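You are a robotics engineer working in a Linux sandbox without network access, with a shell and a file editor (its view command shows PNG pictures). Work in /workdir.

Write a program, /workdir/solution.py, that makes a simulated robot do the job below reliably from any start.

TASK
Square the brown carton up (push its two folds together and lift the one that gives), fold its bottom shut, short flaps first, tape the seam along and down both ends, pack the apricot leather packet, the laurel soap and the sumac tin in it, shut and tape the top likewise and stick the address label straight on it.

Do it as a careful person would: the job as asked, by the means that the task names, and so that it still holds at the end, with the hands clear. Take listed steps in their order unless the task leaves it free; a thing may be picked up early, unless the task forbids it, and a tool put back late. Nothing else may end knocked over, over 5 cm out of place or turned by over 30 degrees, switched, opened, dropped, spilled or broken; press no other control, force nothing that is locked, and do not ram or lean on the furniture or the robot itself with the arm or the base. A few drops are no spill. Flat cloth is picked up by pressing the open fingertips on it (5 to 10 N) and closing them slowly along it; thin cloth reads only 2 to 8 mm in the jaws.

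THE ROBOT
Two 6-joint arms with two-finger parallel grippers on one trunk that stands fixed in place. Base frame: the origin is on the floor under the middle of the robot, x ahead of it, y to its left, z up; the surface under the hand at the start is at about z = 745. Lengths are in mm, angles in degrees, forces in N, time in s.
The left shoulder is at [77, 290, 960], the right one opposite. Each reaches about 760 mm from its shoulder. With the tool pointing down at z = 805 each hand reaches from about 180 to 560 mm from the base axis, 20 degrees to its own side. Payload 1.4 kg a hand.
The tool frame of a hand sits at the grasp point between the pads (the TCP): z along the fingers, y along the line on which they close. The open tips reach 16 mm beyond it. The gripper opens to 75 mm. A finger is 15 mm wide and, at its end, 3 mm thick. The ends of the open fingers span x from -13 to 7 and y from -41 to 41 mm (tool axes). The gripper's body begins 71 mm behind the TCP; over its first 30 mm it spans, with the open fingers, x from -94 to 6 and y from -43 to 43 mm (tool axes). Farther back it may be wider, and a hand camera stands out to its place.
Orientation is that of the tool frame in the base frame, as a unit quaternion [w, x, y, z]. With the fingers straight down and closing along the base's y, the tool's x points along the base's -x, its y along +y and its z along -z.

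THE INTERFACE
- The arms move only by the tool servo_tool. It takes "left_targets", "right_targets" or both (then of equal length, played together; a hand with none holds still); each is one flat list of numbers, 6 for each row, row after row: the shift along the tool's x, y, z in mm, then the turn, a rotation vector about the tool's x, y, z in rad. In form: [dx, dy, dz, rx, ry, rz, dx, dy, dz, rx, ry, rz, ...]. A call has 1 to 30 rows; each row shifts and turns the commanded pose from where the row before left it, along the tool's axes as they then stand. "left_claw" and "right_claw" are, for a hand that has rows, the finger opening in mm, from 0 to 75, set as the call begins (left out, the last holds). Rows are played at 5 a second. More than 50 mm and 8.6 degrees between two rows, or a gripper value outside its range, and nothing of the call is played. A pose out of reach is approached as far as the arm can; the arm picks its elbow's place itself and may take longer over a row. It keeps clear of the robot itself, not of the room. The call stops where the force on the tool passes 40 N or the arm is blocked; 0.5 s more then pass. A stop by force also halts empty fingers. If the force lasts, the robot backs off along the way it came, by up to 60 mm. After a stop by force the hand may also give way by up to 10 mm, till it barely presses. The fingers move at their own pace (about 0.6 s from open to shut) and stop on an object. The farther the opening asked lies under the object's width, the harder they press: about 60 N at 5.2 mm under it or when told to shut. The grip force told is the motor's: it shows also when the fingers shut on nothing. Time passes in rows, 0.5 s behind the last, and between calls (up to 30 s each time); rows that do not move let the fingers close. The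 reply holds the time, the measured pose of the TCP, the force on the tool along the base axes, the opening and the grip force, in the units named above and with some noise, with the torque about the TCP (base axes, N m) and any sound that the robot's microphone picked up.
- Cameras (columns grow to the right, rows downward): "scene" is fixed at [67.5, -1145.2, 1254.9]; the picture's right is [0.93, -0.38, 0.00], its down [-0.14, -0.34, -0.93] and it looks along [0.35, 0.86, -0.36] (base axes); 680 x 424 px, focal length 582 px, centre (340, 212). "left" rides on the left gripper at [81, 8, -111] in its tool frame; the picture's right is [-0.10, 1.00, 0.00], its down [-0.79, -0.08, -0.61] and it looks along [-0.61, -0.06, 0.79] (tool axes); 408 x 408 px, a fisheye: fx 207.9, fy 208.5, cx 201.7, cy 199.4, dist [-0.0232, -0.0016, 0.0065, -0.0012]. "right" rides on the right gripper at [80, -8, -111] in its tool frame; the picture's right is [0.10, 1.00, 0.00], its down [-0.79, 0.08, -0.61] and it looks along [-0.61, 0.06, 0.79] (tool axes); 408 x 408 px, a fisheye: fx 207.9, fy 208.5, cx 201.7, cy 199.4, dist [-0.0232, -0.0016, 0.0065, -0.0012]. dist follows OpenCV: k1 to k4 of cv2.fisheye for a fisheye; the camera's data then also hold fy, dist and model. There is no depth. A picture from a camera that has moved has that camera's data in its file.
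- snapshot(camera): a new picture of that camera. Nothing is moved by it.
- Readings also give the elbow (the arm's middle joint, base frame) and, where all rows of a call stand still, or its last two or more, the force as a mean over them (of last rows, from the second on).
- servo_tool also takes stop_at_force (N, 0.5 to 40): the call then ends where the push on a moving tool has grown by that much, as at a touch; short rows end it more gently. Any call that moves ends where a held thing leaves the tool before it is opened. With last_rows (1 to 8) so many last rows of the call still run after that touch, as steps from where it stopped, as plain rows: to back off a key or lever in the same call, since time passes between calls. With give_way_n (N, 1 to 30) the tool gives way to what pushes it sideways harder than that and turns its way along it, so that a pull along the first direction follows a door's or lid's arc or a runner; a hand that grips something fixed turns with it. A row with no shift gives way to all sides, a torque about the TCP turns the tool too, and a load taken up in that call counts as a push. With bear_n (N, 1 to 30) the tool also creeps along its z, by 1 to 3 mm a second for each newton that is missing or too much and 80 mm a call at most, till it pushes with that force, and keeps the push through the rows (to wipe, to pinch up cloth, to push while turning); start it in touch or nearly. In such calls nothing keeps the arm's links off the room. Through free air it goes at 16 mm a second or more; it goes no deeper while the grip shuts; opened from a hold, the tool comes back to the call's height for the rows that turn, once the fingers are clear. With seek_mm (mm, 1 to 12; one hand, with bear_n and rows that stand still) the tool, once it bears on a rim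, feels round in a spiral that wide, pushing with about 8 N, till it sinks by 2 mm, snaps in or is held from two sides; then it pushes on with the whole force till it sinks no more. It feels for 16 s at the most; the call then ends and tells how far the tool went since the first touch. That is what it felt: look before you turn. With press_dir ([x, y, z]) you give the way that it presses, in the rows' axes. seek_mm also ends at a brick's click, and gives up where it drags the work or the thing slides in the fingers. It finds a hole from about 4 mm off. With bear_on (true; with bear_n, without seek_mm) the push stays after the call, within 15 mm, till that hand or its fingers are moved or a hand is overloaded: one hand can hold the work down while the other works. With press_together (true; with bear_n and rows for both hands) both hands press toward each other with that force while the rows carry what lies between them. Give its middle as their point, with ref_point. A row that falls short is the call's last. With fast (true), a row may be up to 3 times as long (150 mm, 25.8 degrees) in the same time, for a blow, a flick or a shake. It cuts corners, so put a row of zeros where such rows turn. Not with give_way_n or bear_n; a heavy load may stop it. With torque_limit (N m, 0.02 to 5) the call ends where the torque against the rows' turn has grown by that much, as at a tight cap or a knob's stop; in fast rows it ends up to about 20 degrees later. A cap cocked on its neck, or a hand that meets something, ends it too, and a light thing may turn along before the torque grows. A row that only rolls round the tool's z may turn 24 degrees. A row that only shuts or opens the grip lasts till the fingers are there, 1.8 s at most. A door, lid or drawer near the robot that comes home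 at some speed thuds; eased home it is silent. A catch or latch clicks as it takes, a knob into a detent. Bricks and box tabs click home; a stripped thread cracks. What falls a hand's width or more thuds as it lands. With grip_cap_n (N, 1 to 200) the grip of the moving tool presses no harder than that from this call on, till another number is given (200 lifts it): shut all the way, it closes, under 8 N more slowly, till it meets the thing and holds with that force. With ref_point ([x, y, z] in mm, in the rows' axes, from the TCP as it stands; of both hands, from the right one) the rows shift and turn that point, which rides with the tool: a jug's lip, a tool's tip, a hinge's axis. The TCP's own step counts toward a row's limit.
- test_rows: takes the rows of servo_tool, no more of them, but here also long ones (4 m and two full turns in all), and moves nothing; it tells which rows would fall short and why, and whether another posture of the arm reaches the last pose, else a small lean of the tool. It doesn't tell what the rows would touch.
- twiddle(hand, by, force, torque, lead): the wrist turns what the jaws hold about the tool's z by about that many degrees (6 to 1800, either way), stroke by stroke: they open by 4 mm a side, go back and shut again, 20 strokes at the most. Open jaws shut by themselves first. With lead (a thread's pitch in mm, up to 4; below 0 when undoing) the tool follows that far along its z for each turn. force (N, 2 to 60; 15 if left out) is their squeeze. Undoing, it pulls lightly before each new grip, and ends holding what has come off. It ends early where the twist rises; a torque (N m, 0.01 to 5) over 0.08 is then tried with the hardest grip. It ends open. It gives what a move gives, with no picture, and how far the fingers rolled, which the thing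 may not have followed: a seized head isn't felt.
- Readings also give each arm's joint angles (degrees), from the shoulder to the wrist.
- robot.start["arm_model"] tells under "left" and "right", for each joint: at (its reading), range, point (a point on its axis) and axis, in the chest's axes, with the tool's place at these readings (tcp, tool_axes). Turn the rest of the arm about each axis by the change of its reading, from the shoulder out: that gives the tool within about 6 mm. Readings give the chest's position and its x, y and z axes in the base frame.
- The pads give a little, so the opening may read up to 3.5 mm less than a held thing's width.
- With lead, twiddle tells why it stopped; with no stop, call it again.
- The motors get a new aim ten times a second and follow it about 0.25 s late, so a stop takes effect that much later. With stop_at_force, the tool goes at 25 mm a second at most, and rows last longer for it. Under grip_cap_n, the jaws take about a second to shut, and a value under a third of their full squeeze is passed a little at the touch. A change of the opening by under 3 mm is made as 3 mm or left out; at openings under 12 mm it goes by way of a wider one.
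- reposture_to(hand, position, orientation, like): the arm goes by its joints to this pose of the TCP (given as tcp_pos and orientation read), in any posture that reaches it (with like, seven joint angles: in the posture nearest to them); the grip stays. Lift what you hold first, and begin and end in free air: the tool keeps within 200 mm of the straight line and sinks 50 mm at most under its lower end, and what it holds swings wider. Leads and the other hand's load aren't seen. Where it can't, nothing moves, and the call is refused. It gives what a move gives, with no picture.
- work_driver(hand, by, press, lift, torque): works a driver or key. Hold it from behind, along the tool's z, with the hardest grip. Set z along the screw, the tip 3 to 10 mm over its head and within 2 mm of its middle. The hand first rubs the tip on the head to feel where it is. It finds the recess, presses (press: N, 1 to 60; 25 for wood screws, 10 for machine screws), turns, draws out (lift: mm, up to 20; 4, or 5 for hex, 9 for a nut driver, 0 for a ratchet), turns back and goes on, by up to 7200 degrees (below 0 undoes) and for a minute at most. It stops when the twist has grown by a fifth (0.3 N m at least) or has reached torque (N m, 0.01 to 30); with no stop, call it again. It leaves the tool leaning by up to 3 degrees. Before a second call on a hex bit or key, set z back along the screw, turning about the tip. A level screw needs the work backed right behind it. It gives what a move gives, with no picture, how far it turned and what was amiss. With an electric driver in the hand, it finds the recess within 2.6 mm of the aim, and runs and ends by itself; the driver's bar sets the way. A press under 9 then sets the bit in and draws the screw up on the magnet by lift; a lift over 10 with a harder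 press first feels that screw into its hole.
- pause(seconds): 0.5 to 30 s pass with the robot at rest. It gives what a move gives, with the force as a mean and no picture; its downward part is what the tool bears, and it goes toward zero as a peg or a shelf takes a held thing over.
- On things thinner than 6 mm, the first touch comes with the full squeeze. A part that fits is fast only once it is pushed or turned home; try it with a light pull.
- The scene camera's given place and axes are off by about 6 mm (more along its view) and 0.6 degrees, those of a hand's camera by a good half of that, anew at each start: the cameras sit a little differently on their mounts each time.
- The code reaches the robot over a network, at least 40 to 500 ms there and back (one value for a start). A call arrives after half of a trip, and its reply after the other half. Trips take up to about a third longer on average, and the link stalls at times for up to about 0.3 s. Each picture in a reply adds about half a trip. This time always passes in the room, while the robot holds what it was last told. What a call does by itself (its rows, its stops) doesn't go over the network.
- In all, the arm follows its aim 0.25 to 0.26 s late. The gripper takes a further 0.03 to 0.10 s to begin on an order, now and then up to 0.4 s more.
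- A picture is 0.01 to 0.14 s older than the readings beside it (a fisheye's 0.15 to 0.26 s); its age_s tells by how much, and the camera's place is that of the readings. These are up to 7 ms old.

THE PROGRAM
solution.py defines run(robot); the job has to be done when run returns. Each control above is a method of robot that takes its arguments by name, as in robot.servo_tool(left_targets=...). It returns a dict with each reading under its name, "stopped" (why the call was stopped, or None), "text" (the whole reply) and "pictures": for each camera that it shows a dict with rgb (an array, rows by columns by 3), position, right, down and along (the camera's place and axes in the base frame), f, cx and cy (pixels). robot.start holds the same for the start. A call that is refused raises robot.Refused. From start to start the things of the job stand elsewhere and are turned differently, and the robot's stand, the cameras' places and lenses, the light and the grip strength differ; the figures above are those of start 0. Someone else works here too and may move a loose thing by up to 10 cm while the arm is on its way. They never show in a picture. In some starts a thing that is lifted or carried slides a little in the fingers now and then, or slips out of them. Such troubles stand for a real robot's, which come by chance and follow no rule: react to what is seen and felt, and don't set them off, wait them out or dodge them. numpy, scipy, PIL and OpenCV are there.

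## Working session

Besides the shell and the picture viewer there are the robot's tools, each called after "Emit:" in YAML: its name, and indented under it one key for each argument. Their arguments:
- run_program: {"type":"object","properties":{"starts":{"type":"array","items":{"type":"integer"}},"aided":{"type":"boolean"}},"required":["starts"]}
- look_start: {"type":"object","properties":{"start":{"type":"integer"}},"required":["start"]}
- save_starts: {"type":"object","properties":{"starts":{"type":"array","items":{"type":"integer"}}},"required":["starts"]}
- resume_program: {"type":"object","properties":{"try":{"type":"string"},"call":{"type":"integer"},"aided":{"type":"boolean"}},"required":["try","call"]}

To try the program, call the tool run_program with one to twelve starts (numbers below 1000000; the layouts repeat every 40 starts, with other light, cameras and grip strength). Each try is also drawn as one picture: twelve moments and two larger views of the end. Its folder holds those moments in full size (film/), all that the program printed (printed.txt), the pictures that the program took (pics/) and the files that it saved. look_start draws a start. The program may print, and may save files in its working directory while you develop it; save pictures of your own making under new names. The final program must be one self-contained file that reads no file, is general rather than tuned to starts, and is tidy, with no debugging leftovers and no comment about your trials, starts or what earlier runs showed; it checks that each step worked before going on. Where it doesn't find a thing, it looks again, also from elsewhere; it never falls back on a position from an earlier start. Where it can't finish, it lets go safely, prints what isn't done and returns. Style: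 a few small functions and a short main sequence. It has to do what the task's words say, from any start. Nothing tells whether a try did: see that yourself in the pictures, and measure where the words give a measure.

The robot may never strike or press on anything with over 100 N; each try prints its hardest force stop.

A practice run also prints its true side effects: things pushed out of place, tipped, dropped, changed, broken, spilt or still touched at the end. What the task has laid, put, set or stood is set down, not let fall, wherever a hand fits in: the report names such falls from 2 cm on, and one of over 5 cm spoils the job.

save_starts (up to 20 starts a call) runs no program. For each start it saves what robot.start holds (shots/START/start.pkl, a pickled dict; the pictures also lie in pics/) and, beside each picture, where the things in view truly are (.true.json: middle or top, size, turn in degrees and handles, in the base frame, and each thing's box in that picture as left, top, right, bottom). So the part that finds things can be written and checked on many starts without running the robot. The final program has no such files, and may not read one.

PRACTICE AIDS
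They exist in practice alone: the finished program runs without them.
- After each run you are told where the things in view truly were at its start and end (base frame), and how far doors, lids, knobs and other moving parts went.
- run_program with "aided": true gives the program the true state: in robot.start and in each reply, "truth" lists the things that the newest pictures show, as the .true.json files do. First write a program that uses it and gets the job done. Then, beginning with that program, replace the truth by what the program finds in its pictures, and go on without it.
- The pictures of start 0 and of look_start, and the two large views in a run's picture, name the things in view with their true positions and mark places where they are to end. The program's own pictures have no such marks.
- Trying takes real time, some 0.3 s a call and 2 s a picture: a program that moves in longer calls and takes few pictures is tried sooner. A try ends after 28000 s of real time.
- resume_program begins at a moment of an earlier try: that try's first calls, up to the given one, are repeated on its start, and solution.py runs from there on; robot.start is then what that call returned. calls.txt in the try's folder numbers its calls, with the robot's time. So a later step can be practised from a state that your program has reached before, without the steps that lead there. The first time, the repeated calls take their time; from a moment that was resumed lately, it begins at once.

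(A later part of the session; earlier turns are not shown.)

```bash
cd /workdir; cat src/c_vision.py src/d_survey.py src/f_square.py; cat dev/go.sh dev/mk.sh
```

```text
# ---------------------------------------------------------------- finding things

def shades(view):
    """Redness, yellowness and brightness of each pixel, against the table's."""
    logs = np.log(cv2.GaussianBlur(view.rgb, (0, 0), 0.6).astype(np.float32) + 8)
    return (logs @ [[1, 0, 1 / 3], [-1, 1, 1 / 3], [0, -1, 1 / 3]] - view.arm.tint).astype(np.float32)


def plan_view(views, z, xs, ys):
    """The shades of the level z as seen from above: at each place the median of the five steepest views."""
    grid = np.dstack([*np.meshgrid(xs, ys, indexing="ij"), np.full((len(xs), len(ys)), z)])
    layers, slants = [], []
    for view in views:
        uv, ray = view.pixels(grid).astype(np.float32), view.T[:3, 3] - grid
        seen = cv2.remap(view.clear(), uv, None, cv2.INTER_NEAREST) > 0
        layers.append(np.where(seen[..., None], cv2.remap(shades(view), uv, None, cv2.INTER_LINEAR), np.inf))
        slants.append(np.where(seen, np.hypot(ray[..., 0], ray[..., 1]) / ray[..., 2], np.inf))
    layers = np.sort(np.take_along_axis(np.array(layers), np.argsort(slants, axis=0)[:5, ..., None], 0), axis=0)
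    middle = np.isfinite(layers).sum(0, keepdims=True) // 2
    return np.nan_to_num(np.take_along_axis(layers, middle, 0)[0], posinf=-1)


def colours(plan):
    """How well each place of a plan view fits each colour, from 0 to 1."""
    red, yellow, light = np.moveaxis(plan, -1, 0)

    def every(*excess):
        return np.clip(0.5 + 5 * np.min(excess, axis=0), 0, 1)

    return {"red": every(red - 0.35, 0.1 - yellow), "green": every(-0.18 - red, yellow + 0.1),
            "orange": every(red - 0.05, yellow - 0.2), "white": every(light - 0.4, -0.15 - yellow),
            "black": every(-0.1 - red, -0.2 - yellow, 0.05 - light, light + 0.99),
            "wood": every(red + 0.12, yellow + 0.18),
            "card": every(light / 2 - 1.5 * red + 0.04, 0.55 - light, red + 0.2, 0.2 - np.abs(yellow))}


def spot(views, z, patches, yaws, near=(480, 0), reach=(330, 680)):
    """Where a pattern of patches (colour, weight, x, y, length, width) fits the level z best, and how well."""
    xs, ys = (np.arange(c - r, c + r, 4.0) for c, r in zip(near, reach))
    maps = colours(plan_view(views, z, xs, ys))
    size = int(max(np.hypot(abs(x) + a / 2, abs(y) + (b or a) / 2) for _, _, x, y, a, b in patches) / 4) + 1
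    cells = 4.0 * (np.indices((2 * size + 1,) * 2).transpose(1, 2, 0) - size)
    best = (-1, None)
    for yaw in yaws:
        score = 0
        for colour, weight, x, y, a, b in patches:
            off = np.abs(cells @ rz(yaw)[:2, :2] - [x, y])
            inside = (off <= [a / 2, b / 2]).all(-1) if b else np.linalg.norm(off, axis=-1) <= a / 2
            score += weight * cv2.filter2D(maps[colour], -1, inside / inside.sum(), borderType=cv2.BORDER_CONSTANT)
        i, j = np.unravel_index(score.argmax(), score.shape)
        if score[i, j] > best[0]:
            best = score[i, j], pose([xs[i], ys[j], TABLE], rz(yaw))
    return best


def outline(parts):
    """Points along the edges of blocks and of discs (which have two sizes only), and the edges' directions."""
    points, ways = [], []
    for T, half in parts:
        if len(half) == 2:
            turns = np.linspace(0, 2 * np.pi, int(half[0] * 0.6) + 8, endpoint=False)
            way = np.column_stack([-np.sin(turns), np.cos(turns), 0 * turns])
            local = np.column_stack([half[0] * np.cos(turns), half[0] * np.sin(turns), half[1] + 0 * turns])
        else:
            rows = [(np.roll([s, b, c], k) * half, np.eye(3)[k]) for k in range(3)
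                    for s in np.linspace(-1, 1, int(half[k] / 7) + 2)[1:-1]
                    for b in ((-1, 1) if half[k - 2] > 2 else (1,)) for c in ((-1, 1) if half[k - 1] > 2 else (1,))]
            local, way = map(np.array, zip(*rows))
        points.append(at(T, local))
        ways.append(way @ T[:3, :3].T)
    return np.vstack(points), np.vstack(ways)


def visible(view, points, parts):
    """Which points the view shows, with the parts in the way."""
    uv = np.clip(view.pixels(points).round().astype(int), 0, np.array(view.rgb.shape[1::-1]) - 1)
    seen = cv2.erode(view.clear(), np.ones((7, 7), np.uint8), borderValue=0)[uv[:, 1], uv[:, 0]] > 0
    for T, half in parts:
        half = np.maximum(np.r_[[0.75 * half[0]] * 2, half[1]] if len(half) == 2 else half - 0.7, 0.01)
        eye, ends = at(inv(T), view.T[:3, 3]), at(inv(T), points)
        hits = np.sort((np.array([-half, half])[:, None] - eye) / (ends - eye + 1e-9), axis=0)
        seen &= ~((hits[0].max(1) < hits[1].min(1)) & (hits[0].max(1) < 0.995))
    return seen


def edge_profiles(view, parts, points, ways, spread):
    """For each seen point: the edge strength across its edge, and how the model's numbers move it along that."""
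    seen = visible(view, points[0], parts)
    uv = view.pixels(points[:, seen])
    along = view.pixels(points[0, seen] + ways[seen]) - uv[0]
    along /= np.linalg.norm(along, axis=1, keepdims=True) + 1e-9
    across = along[:, ::-1] * [1, -1]
    moves = ((uv[1:] - uv[0]) * across).sum(-1).T * 10
    step = np.maximum(np.linalg.norm(moves * spread, axis=1) / 7, 0.4)[:, None]
    if not seen.any():
        return np.zeros((0, 41)), moves
    line = uv[0, :, None] + (step * np.arange(-21, 22))[..., None] * across[:, None]
    logs = np.log(view.rgb.astype(np.float32) + 25)
    cut = sum(cv2.remap(logs, (line + k * along[:, None]).astype(np.float32), None, cv2.INTER_LINEAR)
              for k in (-2, -1, 0, 1, 2)) / 5
    change = cut[:, 2:] - cut[:, :-2]
    strength = np.linalg.norm(change - 0.5 * change.mean(-1, keepdims=True), axis=-1)
    return strength / (strength.max(1, keepdims=True) + 0.025), moves / step


def fit(views, model, spread):
    """The numbers, from zero within about their spread, that lay the model on the pictures' edges, and how well."""
    rng, spread = np.random.default_rng(0), np.array(spread, float)
    x = np.zeros(len(spread))
    for scale in (1, 0.5, 0.22, 0.1, 0.04):
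        parts = model(x)
        points = np.array([outline(model(x + d))[0] for d in np.vstack([0 * x, 0.1 * np.eye(len(x))])])
        ways = outline(parts)[1]
        profiles, moves = map(np.vstack, zip(*[edge_profiles(v, parts, points, ways, scale * spread) for v in views]))
        if len(profiles) < 8:
            return x, 0.0
        pick = rng.permutation(len(profiles))[:900]
        profiles, moves, rows = profiles[pick], moves[pick], np.arange(len(pick))
        mean, cover = 0 * x, np.diag((1.3 * scale * spread) ** 2)
        for _ in range(10):
            tries = rng.multivariate_normal(mean, cover, 500)
            where = np.clip(20 + tries @ moves.T, 0, 39.99)
            cell, part = where.astype(int), where % 1
            score = (profiles[rows, cell] * (1 - part) + profiles[rows, cell + 1] * part).mean(1)
            best = np.argsort(0.004 * (((x + tries) / spread) ** 2).sum(1) - score)[:40]
            mean, cover = tries[best].mean(0), 0.8 * np.cov(tries[best].T) + 0.2 * cover
        x = x + mean
    return x, score[best].mean()


def moved(T, x):
    """T shifted by x[0], x[1] and x[3] along its axes and turned by x[2] about its z."""
    return T @ pose([x[0], x[1], x[3]], rz(x[2]))


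def locate(views, T, parts, spread=(8, 8, 5, 3)):
    """Refines the pose of a rigid thing that stands level."""
    x, quality = fit(views, lambda x: [(moved(T, x) @ P, half) for P, half in parts], spread)
    return moved(T, x), quality


def lying(x, y, top, *size):
    """A block or a disc (diameter, height) with its top at this height."""
    return block(pose([x, y, top - size[-1] / 2]), *size)


# Each thing has its origin on the table: the level and pattern to spot it by, the turns to try, and its parts.
THINGS = {
    "carton": (8, [("card", 2.6, 75, 0, 370, 262), ("card", -1.6, 75, 0, 430, 322)], range(-135, -44, 4),
               [lying(75, 0, 11, 370, 262, 0), *[lying(40, v, 11, 0, 70, 0) for v in (-95, 95)]]),
    "soap": (37, [("green", 1.5, 0, 0, 58, 46), ("green", -0.5, 0, 0, 80, 70)], range(0, 180, 10),
             [lying(0, 0, 37, 58, 46, 32)]),
    "tin": (31, [("red", 1.5, 0, 0, 54, 0), ("red", -1.2, 0, 0, 90, 0), ("white", 0.7, 0, 0, 20, 0),
                 ("white", -0.7, 0, 0, 90, 0)], [0], [lying(0, 0, 31, 54, 26)]),
    "packet": (25, [("orange", 1.8, 0, 0, 110, 50), ("orange", -1.5, 0, 0, 140, 80), ("white", 0.6, 0, 0, 44, 22),
                    ("white", -0.6, 0, 0, 140, 80)], range(0, 180, 6), [lying(0, 0, 25, 110, 50, 20)]),
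    "label": (80, [("white", 1, 0, 0, 62, 100), ("white", -0.6, 0, 0, 110, 150), ("black", 0.7, 0, 37, 120, 110)],
              range(0, 360, 6), [lying(0, 0, 80, 62, 100, 0), lying(0, 37, 79.5, 120, 110, 75)]),
    "gun": (50, [("red", 0.7, 0, 0, 70, 0), ("orange", 0.6, 0, 0, 104, 0), ("red", 0.5, -122, -27.5, 125, 24)],
            range(0, 360, 5), [lying(0, 0, 59, 72, 2), lying(0, 0, 59, 104, 50), lying(103, -59, 60, 23, 50),
                               lying(-123, -27.5, 49, 125, 22, 34)]),
    "stand": (15, [("white", 1, 25, 0, 50, 340), ("white", -1, -25, 0, 50, 340)], range(-36, 37, 6), []),
}


def find(views, name, **where):
    """Where a thing is, and how sure the colours and the edges are of it."""
    z, patches, yaws, parts = THINGS[name]
    score, T = spot(views, TABLE + z, patches, yaws, **where)
    T, quality = locate(views, T, parts)
    return T, score, quality


def learn_tint(arm, views):
    plan = plan_view([v for v in views if v.arm is arm], TABLE, np.arange(260, 620, 10), np.arange(-300, 400, 10))
    arm.tint = arm.tint + np.median(plan.reshape(-1, 3), axis=0)


# ---------------------------------------------------------------- looking

ITEMS = ("packet", "soap", "tin")
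SURVEY = [[0, 9, 99, 72, 90, 0], [2, 33, 68, 78, 90, 80], [10, 23, 91, 58, 125, 32], [5, 0, 112, 26, 135, 80],
          [20, -3, 117, 14, 105, 11], [-8, 12, 104, 44, 90, -20], [38, 22, 88, 58, 97, 38], [36, 14, 96, 52, 80, -55],
          [25, 8, 98, 42, 50, -80], [10, 22, 84, 73, 90, -95], [14, 3, 119, 46, 52, -12], [30, 30, 72, 66, 112, -20]]


def note(bot, name, T):
    """Remembers where a thing lies and keeps the arms off it."""
    bot.known[name] = T
    parts = [block(P, *(2 * half[[0, 0, 1]] if len(half) == 2 else 2 * half)) for P, half in THINGS[name][3]]
    if name == "gun":
        parts.append(block(pose([65, -25, 34], rz(-40)), 100, 40, 52))
    bot.room[name] = [(T @ P, half) for P, half in parts]


def peek(bot, side, target, distance=270, rolls=(0, 40, -40, 80, -80)):
    """Takes a picture of a place from as steeply above as the hand can get."""
    def ways():
        for far, tilt, roll in itertools.product((1, 1.25, 1.5), (0, 15, 30, 45), rolls):
            R = hand(bot.arm[side].bearing(target), tilt, roll)
            yield [pose(target - R @ (far * distance * unit([-0.26, 0, 0.96]) + [81, 0, -111]), R)]

    bot.go(side, bot.choose(side, ways(), enough=30, least=15)[0], hold=2)
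    return bot.look(side)


def look_round(bot, target, sides=SIDES, distance=330):
    """Takes two pictures of a place with each hand."""
    views = []
    for side in sides:
        if other(side) in sides and bot.apart(side, bot.arm[side].q)[0] < 120:
            bot.go(other(side), REST)
        views += [peek(bot, side, target, distance, rolls) for rolls in ((70, 50), (-70, -50))]
    return views


def survey(bot):
    """Looks over the table from many postures, calibrates the arms on these views and finds the things."""
    views = []
    for k in range(len(SURVEY)):
        bot.swing(left=SURVEY[k - 4], right=SURVEY[k], hold=2)
        views += [bot.look(side) for side in SIDES]
    if calibrate(list(bot.arm.values()), views) < 300:
        raise Trouble("the cameras' pictures do not agree")
    for arm in bot.arm.values():
        learn_tint(arm, views)
    found = {name: find(views, name)[0] for name in ("carton", "gun", "label", *ITEMS)}
    level = np.median([T[2, 3] for T in found.values()])
    for arm in bot.arm.values():
        arm.lift(TABLE - level)
    for view in views:
        view.place()
    for name, T in found.items():
        note(bot, name, pose([*T[:2, 3], TABLE], T[:3, :3]))
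    survey_room(bot, views)


def survey_room(bot, views):
    """Notes the trays, the stand with the instructions and the wall beside the table."""
    bot.room["trays"] = [block(bot.known["gun"] @ pose([-21, 37, 6]), 340, 250, 12),
                         block(bot.known["label"] @ pose([0, -42, 6]), 180, 300, 12)]
    stand = spot(views, TABLE + 15, *THINGS["stand"][1:3], near=(690, 0), reach=(170, 450))[1]
    bot.room["stand"] = [block(stand @ pose([0, 0, 0], ry(12)) @ pose([70, 0, 150]), 160, 440, 330)]
    ys = np.arange(300, 900, 4.0)
    wood = colours(plan_view(views, TABLE, np.arange(280, 700, 8.0), ys))["wood"].mean(0)
    bot.room["wall"] = [block(pose([400, ys[np.cumsum(wood - 0.3).argmax()] + 145, 1000]), 1600, 200, 1200)]


# ---------------------------------------------------------------- squaring the carton up

def facing(C, bearing, tilt, roll=0):
    """A hand's orientation, with its bearing counted from the way the lying carton's top points."""
    return C[:3, :3] @ hand(90 + bearing, tilt, roll)


def see_flat(bot):
    C = bot.known["carton"]
    views = [peek(bot, side, at(C, [u, -20, 0]), 300) for side, u in zip(SIDES, (-30, 190))]
    C, score, quality = find(views, "carton", near=C[:2, 3], reach=(330, 400))
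    if score < 0.8 or quality < 0.35:
        raise Trouble("the flat carton is not to be seen")
    note(bot, "carton", pose([*C[:2, 3], TABLE], C[:3, :3]))
    return bot.known["carton"]


def roomy_place(bot, C):
    """The place near C where the flat carton lies within easy reach and has room beside its folds."""
    rim = outline([lying(75, 0, 10, 370, 262, 0)])[0]
    folds = [[-124, 0, 10], [-140, 0, 80], [275, 0, 10], [290, 0, 70]]
    best = (-np.inf, C)
    for x, dy, yaw in itertools.product(range(440, 521, 10), range(-90, 91, 10), range(-105, -74, 5)):
        T = pose([x, C[1, 3] + dy, TABLE], rz(yaw))
        room = bot.spaces(at(T, np.vstack([folds, rim])), ("table", "carton"))
        score = min(room[4:].min(), 12) * 3 + np.minimum(room[:4], [22, 50, 22, 50]).sum()
        score -= 0.2 * abs(x - 480) + 0.5 * abs(yaw + 90) + 0.03 * abs(T[1, 3] - 40)
        score -= max(325 - at(T, [125, -143, 0])[0], 0)
        best = max(best, (score, T), key=lambda pair: pair[0])
    return best[1]


def slide_flat(bot, C, to):
    """Presses on the flat carton with both hands and slides it."""
    def hands(T, z):
        return {side: tip(at(T, [u, -20, z]), hand(bot.arm[side].bearing(at(C, [u, 0, 0])) / 2, 20))
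                for side, u in zip(SIDES, (-30, 190))}

    bot.meet(**hands(C, 50), claws=(50, 50))
    bot.move(**hands(C, 11), speed=60)
    bot.move(**hands(C, 11), left_push=-4 * UP, right_push=-4 * UP, hold=1)
    ways = {side: hands(to, 0)[side][:3, 3] - T[:3, 3] for side, T in hands(C, 0).items()}
    drag = {side + "_push": 3.2 * way / max(np.linalg.norm(way), 15) - 4 * UP for side, way in ways.items()}
    bot.move(**hands(blend(C, to, 0.15), 11), **drag, speed=30)
    bot.move(**hands(to, 11), speed=40, hold=2)
    bot.move(**hands(to, 11), left_push=0 * UP, right_push=0 * UP, hold=1)
    bot.move(**hands(to, 60))
    note(bot, "carton", to)


def lay_out(bot):
    """Slides the flat carton to where both hands can work on it."""
    to = roomy_place(bot, bot.known["carton"])
    for _ in range(3):
        C = see_flat(bot)
        off, turned = gap(C, to)
        if off < 12 and turned < 4:
            return
        slide_flat(bot, C, to)
    see_flat(bot)


def pinch_back_flap(bot, C):
    """Hooks a finger under the upper long flap where it overhangs, pinches it and bends it up."""
    def hook(v, z, opening=28, tilt=48):
        R = facing(C, 15, tilt, -90)
        return tip(at(C, [125, v, z]), R, y=-np.sign(R[2, 1]) * (opening / 2 + 1.5))

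    def press(z):
        return tip(at(C, [70, 5, z]), facing(C, -25, 25))

    right = bot.arm["right"]
    bot.meet(press(50), hook(-143, 45), (50, 28))
    bot.move(left=press(22), right=hook(-143, 12))
    bot.move(left=press(9), right=hook(-143, -2), speed=30)
    bot.move(left=press(9), right=hook(-143, -2), left_push=-20 * UP, right_push=-2 * UP, hold=2)
    z = right.true()[2, 3] - hook(-143, 0)[2, 3]
    bot.move(right=hook(-142, z + 2), right_push=0 * UP, speed=20)
    bot.move(right=hook(-126, z + 2), speed=20)
    bot.move(right=hook(-123, z + 7), right_push=6 * C[:3, 1], speed=10)
    bot.move(right=hook(-123, z + 12, 4), right_claw=0, right_push=4 * C[:3, 1] + 2 * UP, speed=15, hold=3)
    print("z", z, "width", right.width)
    for angle in (15, 30, 45, 60):
        along, normal = rx(-angle) @ [0, -1, 0], C[:3, :3] @ rx(-angle) @ UP
        bot.move(right=hook(-55.5 + 68 * along[1], z + 6 + 68 * along[2], 4, min(48, 90 - angle)),
                 right_push=5 * normal, speed=15)
    return z


def crack_open(bot):
    """Lifts the upper wall by its flap, so that the folds are no longer dead flat."""
    def grip(depth, corner=0):
        p = [125, -55.5, z + 9] + rx(-44) @ [0, -depth, 0] + ry(-corner) @ [150, 0, 0] - [150, 0, 0]
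        return tip(at(C, p), facing(C, 5, 46, -90))

    def fold(height):
        return tip(at(C, [-104, -40, height]), C[:3, :3] @ rz(90) @ rx(-25) @ hand(0, 10))

    C = bot.known["carton"]
    z = pinch_back_flap(bot, C)
    bot.move(right=grip(68), right_push=0 * UP, speed=20)
    bot.grip("right", 14)
    bot.move(right=grip(40), speed=30)
    print("deep", bot.grip("right", 0))
    bot.move(left=back(bot.arm["left"].goal, 30), left_push=0 * UP, left_claw=0)
    bot.move(left=[fold(40), fold(15)])
    bot.move(left=fold(5), left_push=-6 * UP, speed=30)
    for corner in (15, 30, 48):
        bot.move(right=grip(40, corner), right_push=2 * C[:3, :3] @ ry(-corner) @ UP, speed=30)
    snap(bot, "lifted")
    bot.move(right=grip(40, 18), right_push=0 * UP, speed=40)
    bot.grip("right", 30)
    bot.move(right=back(bot.arm["right"].goal, 50), left=fold(60), left_push=0 * UP, speed=60)
    see_tube(bot, C, 7)


def see_tube(bot, C, corner, spread=8):
    """Measures where the carton lies on its front wall, how far it is open and how far its flap is bent."""
    def model(x):
        return panels(tube(moved(C, x), corner + x[4]), (0, 0, -29 + x[5], 0), (0, 0, 0, 0), corner + x[4])

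    bot.room["carton"] = model(np.zeros(6))
    views = [peek(bot, side, at(tube(C, corner), [u, 0, 90]), 300) for side, u in zip(SIDES, (-60, 60))]
    x, quality = fit(views, model, (spread, spread, spread / 2, 2, spread / 2, 8))
    bot.known.update(carton=moved(C, x * [1, 1, 1, 0, 0, 0]), corner=corner + x[4], bent=-29 + x[5])
    bot.room["carton"] = model(x)
    return quality


def push_folds(bot):
    """Pushes the two folds together and lifts the right one over, far enough for the walls to stay square."""
    def left(u, z, lean):
        return tip(at(C, [u, 0, z]), C[:3, :3] @ ry(-lean) @ hand(90, 10))

    def right(corner, lean, slide=0.0):
        R = C[:3, :3] @ ry(-lean) @ hand(90, 15)
        edge = [110 + slide + BOARD * np.sin(np.radians(corner)), 5, BOARD + 2] + ry(-corner) @ [150, 0, 0]
        return pose(at(C, edge) - R @ [-1, 4.5, -2], R)

    C, start = bot.known["carton"], bot.known["corner"]
    bot.meet(left(-126, 40, 5), shifted(right(start, 10, 14), 45 * UP), (0, 0))
    bot.move(left=left(-124, 0, 5), right=right(start, 10, 12), speed=40)
    bot.move(left=left(-114, 1, 5), right=right(start, 10), speed=20)
    for corner, force, lean, over in ((start + 2, 7, 5, 10), (20, 9, 5, 12), (40, 7, 5, 18), (65, 5.3, 15, 28),
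                                      (92, 4.7, 35, 38)):
        push = force * C[:3, :3] @ unit(ry(-corner) @ [150, 0, 0] + [220, 0, 0])
        slide = 130 * (1 - np.cos(np.radians(corner))) * (corner > 30)
        bot.move(left=left(slide - 114, 1 if corner < 30 else 4, lean), right=right(corner, over, slide),
                 left_push=push * [1, 1, 0], right_push=-push, speed=40)
        snap(bot, corner)
    bot.move(left=left(slide - 114, 4, 35), right=right(96, 40, slide), left_push=0 * UP,
             right_push=-3.5 * C[:3, 0] - 8 * UP, speed=10)
    bot.move(left=[left(slide - 150, 50, 35), left(slide - 270, 190, 25)])
    for corner, side, down in ((110, 1.8, 8), (130, 1, 7), (148, 0, 6)):
        bot.move(right=right(corner, 40, slide), right_push=-side * C[:3, 0] - down * UP, speed=40, hold=2)
    snap(bot, "over")
    bot.move(right=[right(corner, 40, slide) for corner in (130, 110, 90)], right_push=0 * UP, speed=60)
    bot.move(right=shifted(right(90, 30, slide + 30), 30 * UP))
    see_tube(bot, C @ pose([slide - 30, 0, 0]), 89, 16)
#!/bin/bash
# go.sh exp.py start : build + dry run
cd /workdir; rm -f v/a.png; dev/mk.sh $1; python3 dev/dry.py ${2:-14} > /tmp/dry.txt 2>&1; grep -E "DRY|TROUBLE" /tmp/dry.txt | cut -c1-160 | head -${3:-14}; grep -A40 Traceback /tmp/dry.txt | grep -v '\^\^' | tail -9 | cut -c1-200; echo built
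#!/bin/bash
# mk.sh exp.py : solution.py = src + devkit + experiment
cd /workdir; cat src/[a-y]_*.py dev/devkit.py "$@" > solution.py
```

Emit:
resume_program:
  try: "057_start14"
  call: 198
  aided: true

```text
start 14: the program ran to its end; ended at 569 s after 60 calls; force stops 0; side effects: none; picture: runs/058_start14/film.png
truly, at the start (base frame, mm): apricot leather packet middle [402.0, 390.0, 760.0], turned -170.0 degrees; brown carton inside top [446.0, -24.0, 823.0], turned -90.0 degrees; laurel soap middle [360.0, -362.0, 766.0], turned -90.0 degrees; sumac tin middle [460.0, -366.0, 763.0], turned -94.0 degrees; address label middle [427.0, 255.0, 825.0], turned -170.0 degrees; brown carton back bottom flap middle [402.0, -174.0, 756.0], turned to 0.0 degrees (shut 90.0, open 0.0); brown carton right bottom flap middle [406.0, -209.0, 749.0], turned to -0.0 degrees (shut 90.0, open 0.0); brown carton left bottom flap middle [406.0, 11.0, 753.0], turned to 0.0 degrees (shut 90.0, open 0.0); label feeder middle [433.0, 222.0, 787.0], turned -170.0 degrees; brown carton front bottom flap middle [402.0, -24.0, 747.0], turned to 0.0 degrees (shut 90.0, open 0.0); brown carton back wall middle [496.0, -173.0, 756.0], turned to 178.0 degrees (shut 90.0, open 0.0); brown carton right wall middle [496.0, -209.0, 749.0], turned to 2.0 degrees (shut 90.0, open 0.0); brown carton left wall middle [495.0, 12.0, 753.0], turned to 2.0 degrees (shut 90.0, open 0.0); label tray middle [420.0, 297.0, 751.0], turned -170.0 degrees; brown carton back top flap middle [590.0, -173.0, 756.0], turned to 0.0 degrees (shut 90.0, open 0.0); brown carton right top flap middle [586.0, -208.0, 749.0], turned to -0.0 degrees (shut 90.0, open 0.0)
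truly, at the end (base frame, mm): brown carton middle [462.0, -134.0, 876.0], turned 15.0 degrees; apricot leather packet middle [402.0, 391.0, 760.0], turned -169.0 degrees; brown carton inside top [442.0, -60.0, 926.0], turned 15.0 degrees; laurel soap middle [360.0, -362.0, 766.0], turned -90.0 degrees; sumac tin middle [460.0, -366.0, 763.0], turned -94.0 degrees; address label middle [427.0, 255.0, 825.0], turned -169.0 degrees; brown carton back bottom flap middle [436.0, -13.0, 955.0], turned to 53.2 degrees (shut 90.0, open 0.0); brown carton front bottom flap middle [454.0, -104.0, 955.0], turned to 53.2 degrees (shut 90.0, open 0.0); brown carton left bottom flap middle [374.0, -80.0, 926.0], turned to 93.5 degrees (shut 90.0, open 0.0); brown carton left wall middle [337.0, -88.0, 876.0], turned to 87.4 degrees (shut 90.0, open 0.0); brown carton back wall middle [428.0, 16.0, 876.0], turned to 92.6 degrees (shut 90.0, open 0.0); brown carton right bottom flap middle [516.0, -38.0, 928.0], turned to 90.1 degrees (shut 90.0, open 0.0); brown carton right wall middle [553.0, -29.0, 876.0], turned to 87.4 degrees (shut 90.0, open 0.0); brown carton left top flap middle [337.0, -88.0, 787.0], turned to -0.0 degrees (shut 90.0, open 0.0); brown carton back top flap middle [428.0, 16.0, 783.0], turned to -0.3 degrees (shut 90.0, open 0.0); brown carton front top flap middle [462.0, -133.0, 783.0], turned to 1.8 degrees (shut 90.0, open 0.0)
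truly, parts that move: brown carton back bottom flap turns from 90 (shut) to 0 (open) degrees: 0 at the start, -29.5 to 90.3 on the way, 53.2 at the end; brown carton right bottom flap turns from 90 (shut) to 0 (open) degrees: -0 at the start, -0 to 109.8 on the way, 90.1 at the end; brown carton left bottom flap turns from 90 (shut) to 0 (open) degrees: 0 at the start, 0 to 153.8 on the way, 93.5 at the end; brown carton front bottom flap turns from 90 (shut) to 0 (open) degrees: 0 at the start, 0 to 90.3 on the way, 53.2 at the end; brown carton back wall turns from 90 (shut) to 0 (open) degrees: 178 at the start, 87.6 to 178 on the way, 92.6 at the end; brown carton right wall turns from 90 (shut) to 0 (open) degrees: 2 at the start, 2 to 92.4 on the way, 87.4 at the end; brown carton left wall turns from 90 (shut) to 0 (open) degrees: 2 at the start, 2 to 92.4 on the way, 87.4 at the end; brown carton back top flap turns from 90 (shut) to 0 (open) degrees: 0 at the start, -0.3 to 1.8 on the way, -0.3 at the end
11.  -3.] a3 P[ 0.9  2.6 -9. ] w28
     C[ 462 -137  876]y15t90 Fb90
216 right 90 lag -3 -0.2 l [442. -88. 944.] e[3. 1. 1.] a1 P[-0.5  0.3  0.4] w3 r [ 437. -100.  940.] e[ -2. -11.  -3.] a3 P[ 0.9  2.5 -8.7] w28
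220 free l [442. -88. 944.] e[3. 1. 1.] a1 P[-0.5  0.3  0.4] w3 r [ 435. -104. 1023.] e[0. 1. 1.] a0 P[ 0.2  0.2 -0.7] w28
     B92 C[ 463 -137  876]y15t90 Fb53 L88 R88
228 left -18 lag -13 0.0 l [420.  18. 994.] e[ 6. -8.  7.] a3 P[-0.5 -1.3  1.6] w28 r [ 456. -149.  933.] e[-1.  2.  1.] a1 P[-0.6  2.  -0.8] w70
     B93 Bb-12 Bt1 C[ 463 -132  876]y15t87 L87 R87 Rt0
230 left -2 lag -15 -1.0 l [423.  -1. 998.] e[  5. -13.   6.] a3 P[ 0.3 -3.4  0.2] w28 r [ 456. -148.  934.] e[-1.  3.  2.] a1 P[-1.1  3.9 -0.2] w70
     Bb9 C[ 461 -130  876]y15t85 eeder[433 223 787]y-169t0
232 left 13 lag -7 -1.5 l [424.  -7. 991.] e[ 2. -6. -0.] a1 P[ 0.2 -3.  -2.3] w28 r [ 455. -148.  933.] e[-2.  4.  1.] a1 P[-0.8  2.9 -0.2] w70
     B92 Bb20 C[ 461 -131  876]y15t87 Ft4 L88 R88
234 left 28 lag -0 -1.5 l [424. -11. 984.] e[-0.  3. -3.] a1 P[ 0.9 -4.1 -4. ] w28 r [ 455. -146.  934.] e[-2.  5.  2.] a1 P[-0.6  1.7  1. ] w70
     Bb29 C[ 461 -131  876]y15t89 Ft6
236 left 44 lag 4 -1.5 l [427. -18. 978.] e[-0.  7. -2.] a1 P[ 0.6 -4.1 -3.6] w28 r [ 455. -147.  933.] e[-2.  5.  1.] a1 P[-0.5  1.7  0.6] w70
     B93 Bb38 C[ 461 -132  876]y15t90 Ft8 L87 R87
238 left 59 lag 5 -1.2 l [429. -26. 969.] e[-1.  9.  0.] a2 P[ 0.7 -3.9 -5. ] w28 r [ 455. -147.  933.] e[-2.  4.  1.] a1 P[-0.4  1.4  0.2] w70
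     Bb53 C[ 462 -132  876]y15t90
240 left 75 lag 2 -0.8 l [431. -33. 956.] e[-0.  9. -1.] a2 P[ 0.2 -2.6 -5.5] w28 r [ 455. -148.  934.] e[-2.  4.  2.] a1 P[-0.1  0.4  0.2] w70
     Bb74
242 left 90 lag -1 -0.7 l [432. -36. 941.] e[-0. 10. -1.] a2 P[-0.  -1.3 -5.9] w27 r [ 456. -150.  933.] e[-1.  1.  1.] a0 P[ 0.1 -0.  -0.5] w70
     Bb90 Bt-0 C[ 462 -133  876]y15t90 Ft2
244 left 90 lag -1 -0.7 l [432. -36. 941.] e[-1. 11. -1.] a2 P[ 0.5 -1.8 -6.6] w28 r [ 455. -150.  933.] e[-1.  2.  1.] a0 P[ 0.1 -0.3 -0.2] w70
248 free l [ 424.  -37. 1024.] e[ 2. -1.  2.] a0 P[ 0.5 -0.6 -1.2] w28 r [ 455. -150.  933.] e[-1.  1.  1.] a0 P[ 0.1 -0.2 -0. ] w70
     Bb53 C[ 462 -134  876]y15t90
      fit [252, 254, 256, 258] [ 0.1  3.9  0.5 -1.5 -0.4 -0.9 -1.4  0.5 -0.2] 0.39
0.3930644318846364 [92.1 93.4 54.5 53.8] 86.62378068235115
checkpoint fold_long at call 258
258  l [ 362.   10. 1108.] e[-2.  2.  1.] a0 P[ 0.6 -0.4 -0.8] w28 r [ 344. -121. 1106.] e[ 1. -1. -1.] a1 P[ 0.6  0.9 -1.3] w70
```

View /workdir/runs/058_start14/film.png

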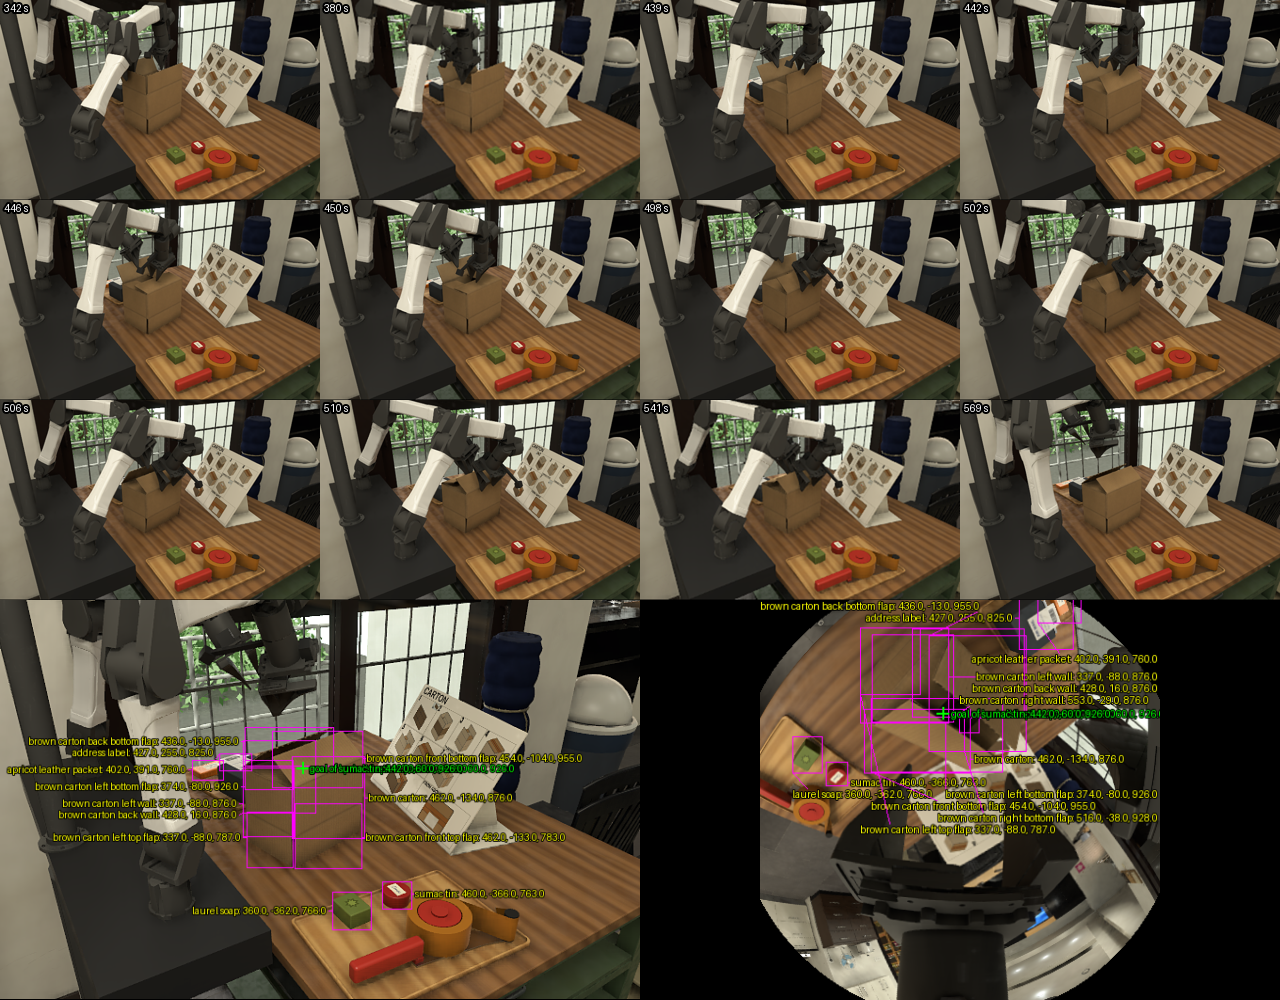

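```bash
cd /workdir; cat dev/util.py dev/s2.py dev/dry.py; ls runs/058_start14 runs/036* | head -40
```

```text
import sys,json,glob,os
for _f in sorted(glob.glob('/workdir/src/[a-y]_*.py')): exec(compile(open(_f).read(),_f,'exec'))
import pickle
np.set_printoptions(precision=1, suppress=True, linewidth=200)
def start(st): return pickle.load(open(f'/workdir/shots/{st%40}/start.pkl','rb'))
def truth(st):
    T={}
    for c in ('scene','left','right'):
        for t in json.load(open(f'/workdir/shots/{st%40}/pics/000_{c}.true.json'))['things']: T[t['name']]=t
    return T
def line(im,v,A,B,f=1,col=(0,255,0)):
    uv=(v.pixels(np.linspace(A,B,20))+.5)*f-.5
    cv2.polylines(im,[np.round(np.clip(uv,-5000,5000)*16).astype(np.int32)],False,col,1,cv2.LINE_AA,4)
def big(v,f): return cv2.resize(v.rgb[:,:,::-1],None,fx=f,fy=f,interpolation=cv2.INTER_CUBIC if f>=1 else cv2.INTER_AREA)
def grid(ims,n):
    h=max(i.shape[0] for i in ims); w=max(i.shape[1] for i in ims)
    ims=[cv2.copyMakeBorder(i,0,h-i.shape[0],0,w-i.shape[1],0) for i in ims]
    while len(ims)%n: ims.append(ims[0]*0)
    return np.vstack([np.hstack(ims[i:i+n]) for i in range(0,len(ims),n)])
def lastrun(k=-1): return sorted(glob.glob('/workdir/runs/*_start*'),key=lambda s:(int(s.split('/')[-1].split('_')[0]),os.path.getmtime(s)))[k]
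def fix_arm(a):
    a.twist = np.zeros((6, 4, 4)); a.twist[:, :3, :3] = np.cross(np.eye(3), a.axis[:, None]); a.twist[:, :3, 3] = np.cross(a.point, a.axis)
    a.load = getattr(a, 'load', []); a.rise = getattr(a, 'rise', 0.); a.tint = getattr(a, 'tint', np.array([.24, .36, 4.58]))
def fakebot(st=14):
    return Robot(type('S',(),dict(start=start(st))))
def load(d=None):
    d=d or lastrun()
    if not d.startswith('/'): d=sorted(glob.glob('/workdir/runs/'+d+'*'))[0]
    L=pickle.load(open(d+'/log.pkl','rb'));arms={}
    for s in SIDES: arms[s]=Arm.__new__(Arm);arms[s].__dict__.update(L['arms'][s]);fix_arm(arms[s])
    V=[]
    for x in L['views']:
        v=View.__new__(View);v.__dict__.update(x);v.arm=arms.get(x['arm']);v.balls=getattr(v,'balls',[]);V.append(v)
    return V,arms,L['log']
def label(im,t):
    im=np.ascontiguousarray(im);cv2.putText(im,str(t),(4,16),0,.55,(0,0,0),3);cv2.putText(im,str(t),(4,16),0,.55,(0,255,255),1);return im
def ortho(v,B,x0,x1,y0,y1,z,res=.5,step=20):
    X,Y=np.meshgrid(np.arange(x0,x1,res),np.arange(y1,y0,-res))
    im=cv2.remap(np.ascontiguousarray(v.rgb[:,:,::-1]),v.pixels(at(B,np.dstack([X,Y,X*0+z]))).astype(np.float32),None,cv2.INTER_CUBIC)
    for x in range(int(np.ceil(x0/step))*step,x1,step):
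        for y in range(int(np.ceil(y0/step))*step,y1,step): cv2.circle(im,(int((x-x0)/res),int((y1-y)/res)),2 if x%100==0 and y%100==0 else 1,(255,255,0),-1)
        cv2.putText(im,str(x),(int((x-x0)/res)-10,10),0,.35,(255,255,255))
    for y in range(int(np.ceil(y0/step))*step,y1,step): cv2.putText(im,str(y),(0,int((y1-y)/res)+4),0,.35,(255,255,255))
    return im
def save(im,n='a'): cv2.imwrite(f'/workdir/v/{n}.png',im)
def sheet(d=None,n=4,crop=(100,60,560,424),f=.8,sel=None,name='a'):
    V,_,_=load(d);ims=[]
    for v in (V if sel is None else V[sel]):
        if v.arm is None: im=v.rgb[crop[1]:crop[3],crop[0]:crop[2],::-1]
        else: im=v.rgb[:crop[3]-crop[1],:,::-1]
        ims.append(label(cv2.resize(im,None,fx=f,fy=f,interpolation=cv2.INTER_AREA if f<1 else cv2.INTER_CUBIC),f"{v.n} {getattr(v,'tag','')}"))
    save(grid(ims,n),name)
def mosaic(V,x0,x1,y0,y1,z,res=1.,step=50):
    X,Y=np.meshgrid(np.arange(x0,x1,res),np.arange(y1,y0,-res)); st=[]
    for v in V:
        if v.arm is None: continue
        uv=v.pixels(np.dstack([X,Y,X*0+z])).astype(np.float32)
        im=cv2.remap(v.rgb,uv,None,cv2.INTER_CUBIC).astype(np.float32); im[cv2.remap(v.clear(),uv,None,cv2.INTER_NEAREST)==0]=np.nan; st.append(im)
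    import warnings; warnings.simplefilter('ignore')
    im=np.nan_to_num(np.nanmedian(np.array(st),0)).astype(np.uint8)[:,:,::-1].copy()
    for x in range(int(np.ceil(x0/step))*step,x1,step):
        for y in range(int(np.ceil(y0/step))*step,y1,step): cv2.circle(im,(int((x-x0)/res),int((y1-y)/res)),1,(255,255,0),-1)
        cv2.putText(im,str(x),(int((x-x0)/res)-10,10),0,.35,(255,255,255))
    for y in range(int(np.ceil(y0/step))*step,y1,step): cv2.putText(im,str(y),(0,int((y1-y)/res)+4),0,.35,(255,255,255))
    return im
STS=[0,1,5,8,9,11,14,18,21,33,35,37]
def alltruth(st,V=()):
    T=truth(st)
    for v in V:
        for t in v.truth or []: T[t['name']]=t
    if 'label feeder' not in T:
        t=T['address label']; T['label feeder']=dict(t,centre=at(pose(t['centre'],rz(t['yaw'])),[0,33,-38]))
    if 'brown carton' not in T:
        t=T['brown carton inside']; T['brown carton']=dict(t,centre=at(pose(t['top'],rz(t['yaw'])),[0,50,-76]))
    return T

def resurvey(st,run='043'):
    """recalibrates a stored survey with the present model"""
    V,arms,_=load(f'{run}_start{st}'); H=[v for v in V if v.arm][:24]
    for v in H: a=v.arm; v.q=v.motors+a.sag(v.motors)-a.FLEX*(v.aim-v.motors-v.sense*a.DRAG)/a.GIVE-a.LAG*v.sense; v.place()
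    n=calibrate(list(arms.values()),H); return H,arms,alltruth(st,V),n
def overlay(v,parts,f=2,col=(0,255,0),im=None):
    im=big(v,f) if im is None else im; P,t=outline(parts); ok=visible(v,P,parts)
    for p in (v.pixels(P[ok])+.5)*f-.5: cv2.circle(im,tuple(np.round(p*16).astype(int).tolist()),14,col,-1,cv2.LINE_AA,4)
    return im

def showfits(run=None,sel=None,f=1.,n=4,maxv=4):
    d=lastrun() if run is None else sorted(glob.glob('/workdir/runs/'+run+'*'))[0]
    V={v.n:v for v in load(d)[0]}; F=pickle.load(open(d+'/fits.pkl','rb')); ims=[]
    for i in (range(len(F)) if sel is None else sel):
        for k in F[i][0][:maxv]: ims.append(label(overlay(V[k],F[i][1],f)[:int(330*f)],f'{i}:{k}'))
    save(grid(ims,n))
from s1 import *
keys=(((125,0,-55),(66,)),((122,0,8),(45,60)),((-115,0,12),(45,60)),((-125,0,-55),(46,)),((-130,0,-55),(75,)))
for name,grip in (('nat45',tip([-72,-27.5,12],ry(-45)@DOWN)),('nat35',tip([-82,-27.5,12],ry(-35)@DOWN))):
    print(name)
    for x,y in ((400,-130),(450,-130),(500,-130),(400,-60),(450,-60),(500,-60),(450,10)):
        out=[]
        for yaw in (-10,0,10,20,30):
            w=[]
            for top in (931,856):
                B=pose([x,y,top],rz(yaw))
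                for p,als in keys:
                    c=[]
                    for al in als:
                        m=margin(A['right'],B@pose(p,ry(al)@rx(90))@pose([-99,56,-33])@grip); c.append((min(m[0],m[2]/2) if m[1] else m[0],m[1] if m[0]<m[2]/2 else 'b',len(w)))
                    w.append(max(c,key=lambda t:t[0]))
            k=min(w,key=lambda t:t[0]); out.append(f'{yaw}:{k[0]:.0f}(j{k[1]},{k[2]})'.ljust(17))
        print((x,y),*out)
"""Dry run: kinematic stand-in for the robot, to catch unreachable poses."""
import sys,pickle,json,numpy as np,os
from scipy.spatial.transform import Rotation as Rot
ns={}; exec(compile(open('/workdir/solution.py').read(),'solution','exec'),ns)
ns['calibrate']=lambda a,v:9999
ST=int(sys.argv[1])%40
_aim=ns['Arm'].aim_for
ns['Arm'].aim_for=lambda s,row:_aim(s,np.r_[row[:6],0,0,0,row[9:]])
def _truth():
    T={}
    for c in ('scene','left','right'):
        for t in json.load(open(f'/workdir/shots/{ST}/pics/000_{c}.true.json'))['things']: T[t['name']]=t
    P=lambda t,o=(0,0,0):ns['pose']([*t.get('centre',t.get('top'))[:2],745],ns['rz'](t['yaw']))@ns['pose'](o)
    return dict(carton=P(T['brown carton inside'],[0,50,0]),gun=P(T['red tape gun'],[23,7,0]) if 'red tape gun' in T else P(T['laurel soap'])@ns['pose']([0,0,0],ns['rz'](86))@ns['pose']([87,-120,0]),label=P(T['address label']),soap=P(T['laurel soap']),tin=P(T['sumac tin']),packet=P(T['apricot leather packet']))
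TR=_truth(); BOT=[]
_init=ns['Robot'].__init__
def init(s,r): _init(s,r); BOT.append(s)
ns['Robot'].__init__=init
ns['find']=lambda views,name,**k:(BOT[-1].known.get(name,TR[name]),1.2,.6)
ns['_fit']=lambda views,model,spread:(np.zeros(len(spread)),.6)
ns['learn_tint']=lambda *a:None
ns['spot']=lambda *a,**k:(1,ns['pose']([max(TR['carton'][0,3]+190,660),TR['carton'][1,3]-75,745]))
_sr=ns['survey_room']
def sr(bot,views):
    _sr(bot,views[:1]); bot.room['wall']=[ns['block'](ns['pose']([400,max(470,TR['label'][1,3]+120,TR['packet'][1,3]+60)+145,1000]),1600,200,1200)]
ns['survey_room']=sr
class Fake:
    def __init__(s,st):
        s.start=pickle.load(open(f'/workdir/shots/{st%40}/start.pkl','rb')); s.r=dict(s.start); s.w=dict(left=75,right=75); s.n=0
        s.K={h:ns['Arm'](s.start,h) for h in ('left','right')}
        s.T={h:s.K[h].told for h in s.K}; s.q={h:s.K[h].zero.copy() for h in s.K}
    def balls(s,h):
        F,p,d=s.K[h].chain(s.q[h]); w=s.w[h]/2
        L=[('cam',(81,8 if h=='left' else -8,-111),23),('stalk',(35,0,-118),10),('cyl',(-44,0,-130),30),('cyl',(-44,0,-100),32),('j5',(-44,0,-166),33)]
        L+=[('body',(x,y,-72),24) for x in (-18,-45,-73) for y in (-21,21)]+[('fing',(-1,k*w,10),6) for k in (-1,1)]+[('fing',(-15,k*(w+4),-22),16) for k in (-1,1)]+[('fing',(-30,k*(w+8),-48),20) for k in (-1,1)]
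        B=[(n,ns['at'](F,c),r) for n,c,r in L]+[('j5m',p[4]+d[4]*10,36),('j4',p[3],38)]
        B+=[('fore',c,34) for c in np.linspace(p[2],p[3],6)]+[('upper',c,42) for c in np.linspace(p[1],p[2],6)]
        return B
    def servo_tool(s,**a):
        r=dict(s.r,pictures={},text=''); s.n+=1; said=set()
        def say(key,*t):
            if key not in said: said.add(key); print('DRY: call',s.n,key,*t)
        for h in s.K: s.w[h]=a.get(h+'_claw',s.w[h]); r[h+"_grip_width"]=s.K[h].width=max(s.w[h],3)
        rows={h:np.reshape(a[h+'_targets'],(-1,6)) for h in s.K if h+'_targets' in a}
        for i in range(len(next(iter(rows.values())))):
            for h in rows:
                row=rows[h][i]
                assert np.linalg.norm(row[:3])<50 and np.linalg.norm(row[3:])<np.radians(8.6),row
                s.T[h]=s.T[h]@ns['pose'](row[:3],Rot.from_rotvec(row[3:]).as_matrix())
                s.q[h],e=s.K[h].ik(s.T[h],s.q[h])
                if e>6: say('short '+h,s.T[h][:3,3],s.q[h],round(e))
            B={h:s.balls(h) for h in s.K}
            for h in rows:
                for n,c,rad in B[h]:
                    if n not in ('upper','fore') and np.hypot(max(c[0]-165,0),max(c[2]-885,0))<rad: say('body '+h+' '+n,c.round(),s.T[h][:3,3].round())
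                    if n!='fing' and c[2]-rad<735: say('table '+h+' '+n,c.round())
            for h in rows:
                cen,rr=s.K[h].balls(s.q[h])
                for name in BOT[-1].room:
                    if name in ('table','trunk','carton') or name in getattr(BOT[-1],'skip',()): continue
                    d=(BOT[-1].spaces(cen,[n for n in BOT[-1].room if n!=name])-rr).min()
                    if d<0: say('room '+h+' '+name,round(d),s.T[h][:3,3].round())
            g=min((np.linalg.norm(c-c2)-r1-r2,n,n2) for n,c,r1 in B['left'] for n2,c2,r2 in B['right'])
            if g[0]<12: say('arms '+g[1]+'-'+g[2],round(g[0]),s.T['left'][:3,3].round(),s.T['right'][:3,3].round())
        for h in s.K:
            x,y,z,w=Rot.from_matrix(s.T[h][:3,:3]).as_quat()
            r[h+'_tcp_pos']=s.T[h][:3,3].copy(); r[h+'_orientation']=[w,x,y,z]; r[h+'_joint angles']=np.insert(s.q[h],2,0)
        s.r=r; return r
    def snapshot(s,camera): return dict(pictures={camera:s.start['pictures'][camera]},text='',stopped=None,truth=[])
    def pause(s,seconds): return s.r
ns['KNOWN'].update({k:dict(centre=[478,-118,756],now=0) for k in ('brown carton back wall','brown carton left wall')})
for c in ('scene','left','right'):
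    for t in json.load(open(f'/workdir/shots/{int(sys.argv[1])%40}/pics/000_{c}.true.json'))['things']: ns['KNOWN'][t['name']]=t
f=Fake(int(sys.argv[1]))
_r=ns['restore']
def restore(robot,path):
    g,st=_r(robot,path); BOT.append(g)
    for h,a in g.arm.items(): f.T[h]=a.sent;f.q[h]=a.motors;f.w[h]=a.width;f.n=g.robot.n
    return g,st
ns['restore']=restore
os.chdir('/tmp'); ns['run'](f)
runs/036_start14:
calls.txt
ck_up.pkl
ck_upright.pkl
film
film.png
log.pkl
pics
printed.txt
solution.py

runs/058_start14:
calls.txt
ck_fold_long.pkl
film
film.png
fits.pkl
log.pkl
pics
printed.txt
solution.py
```

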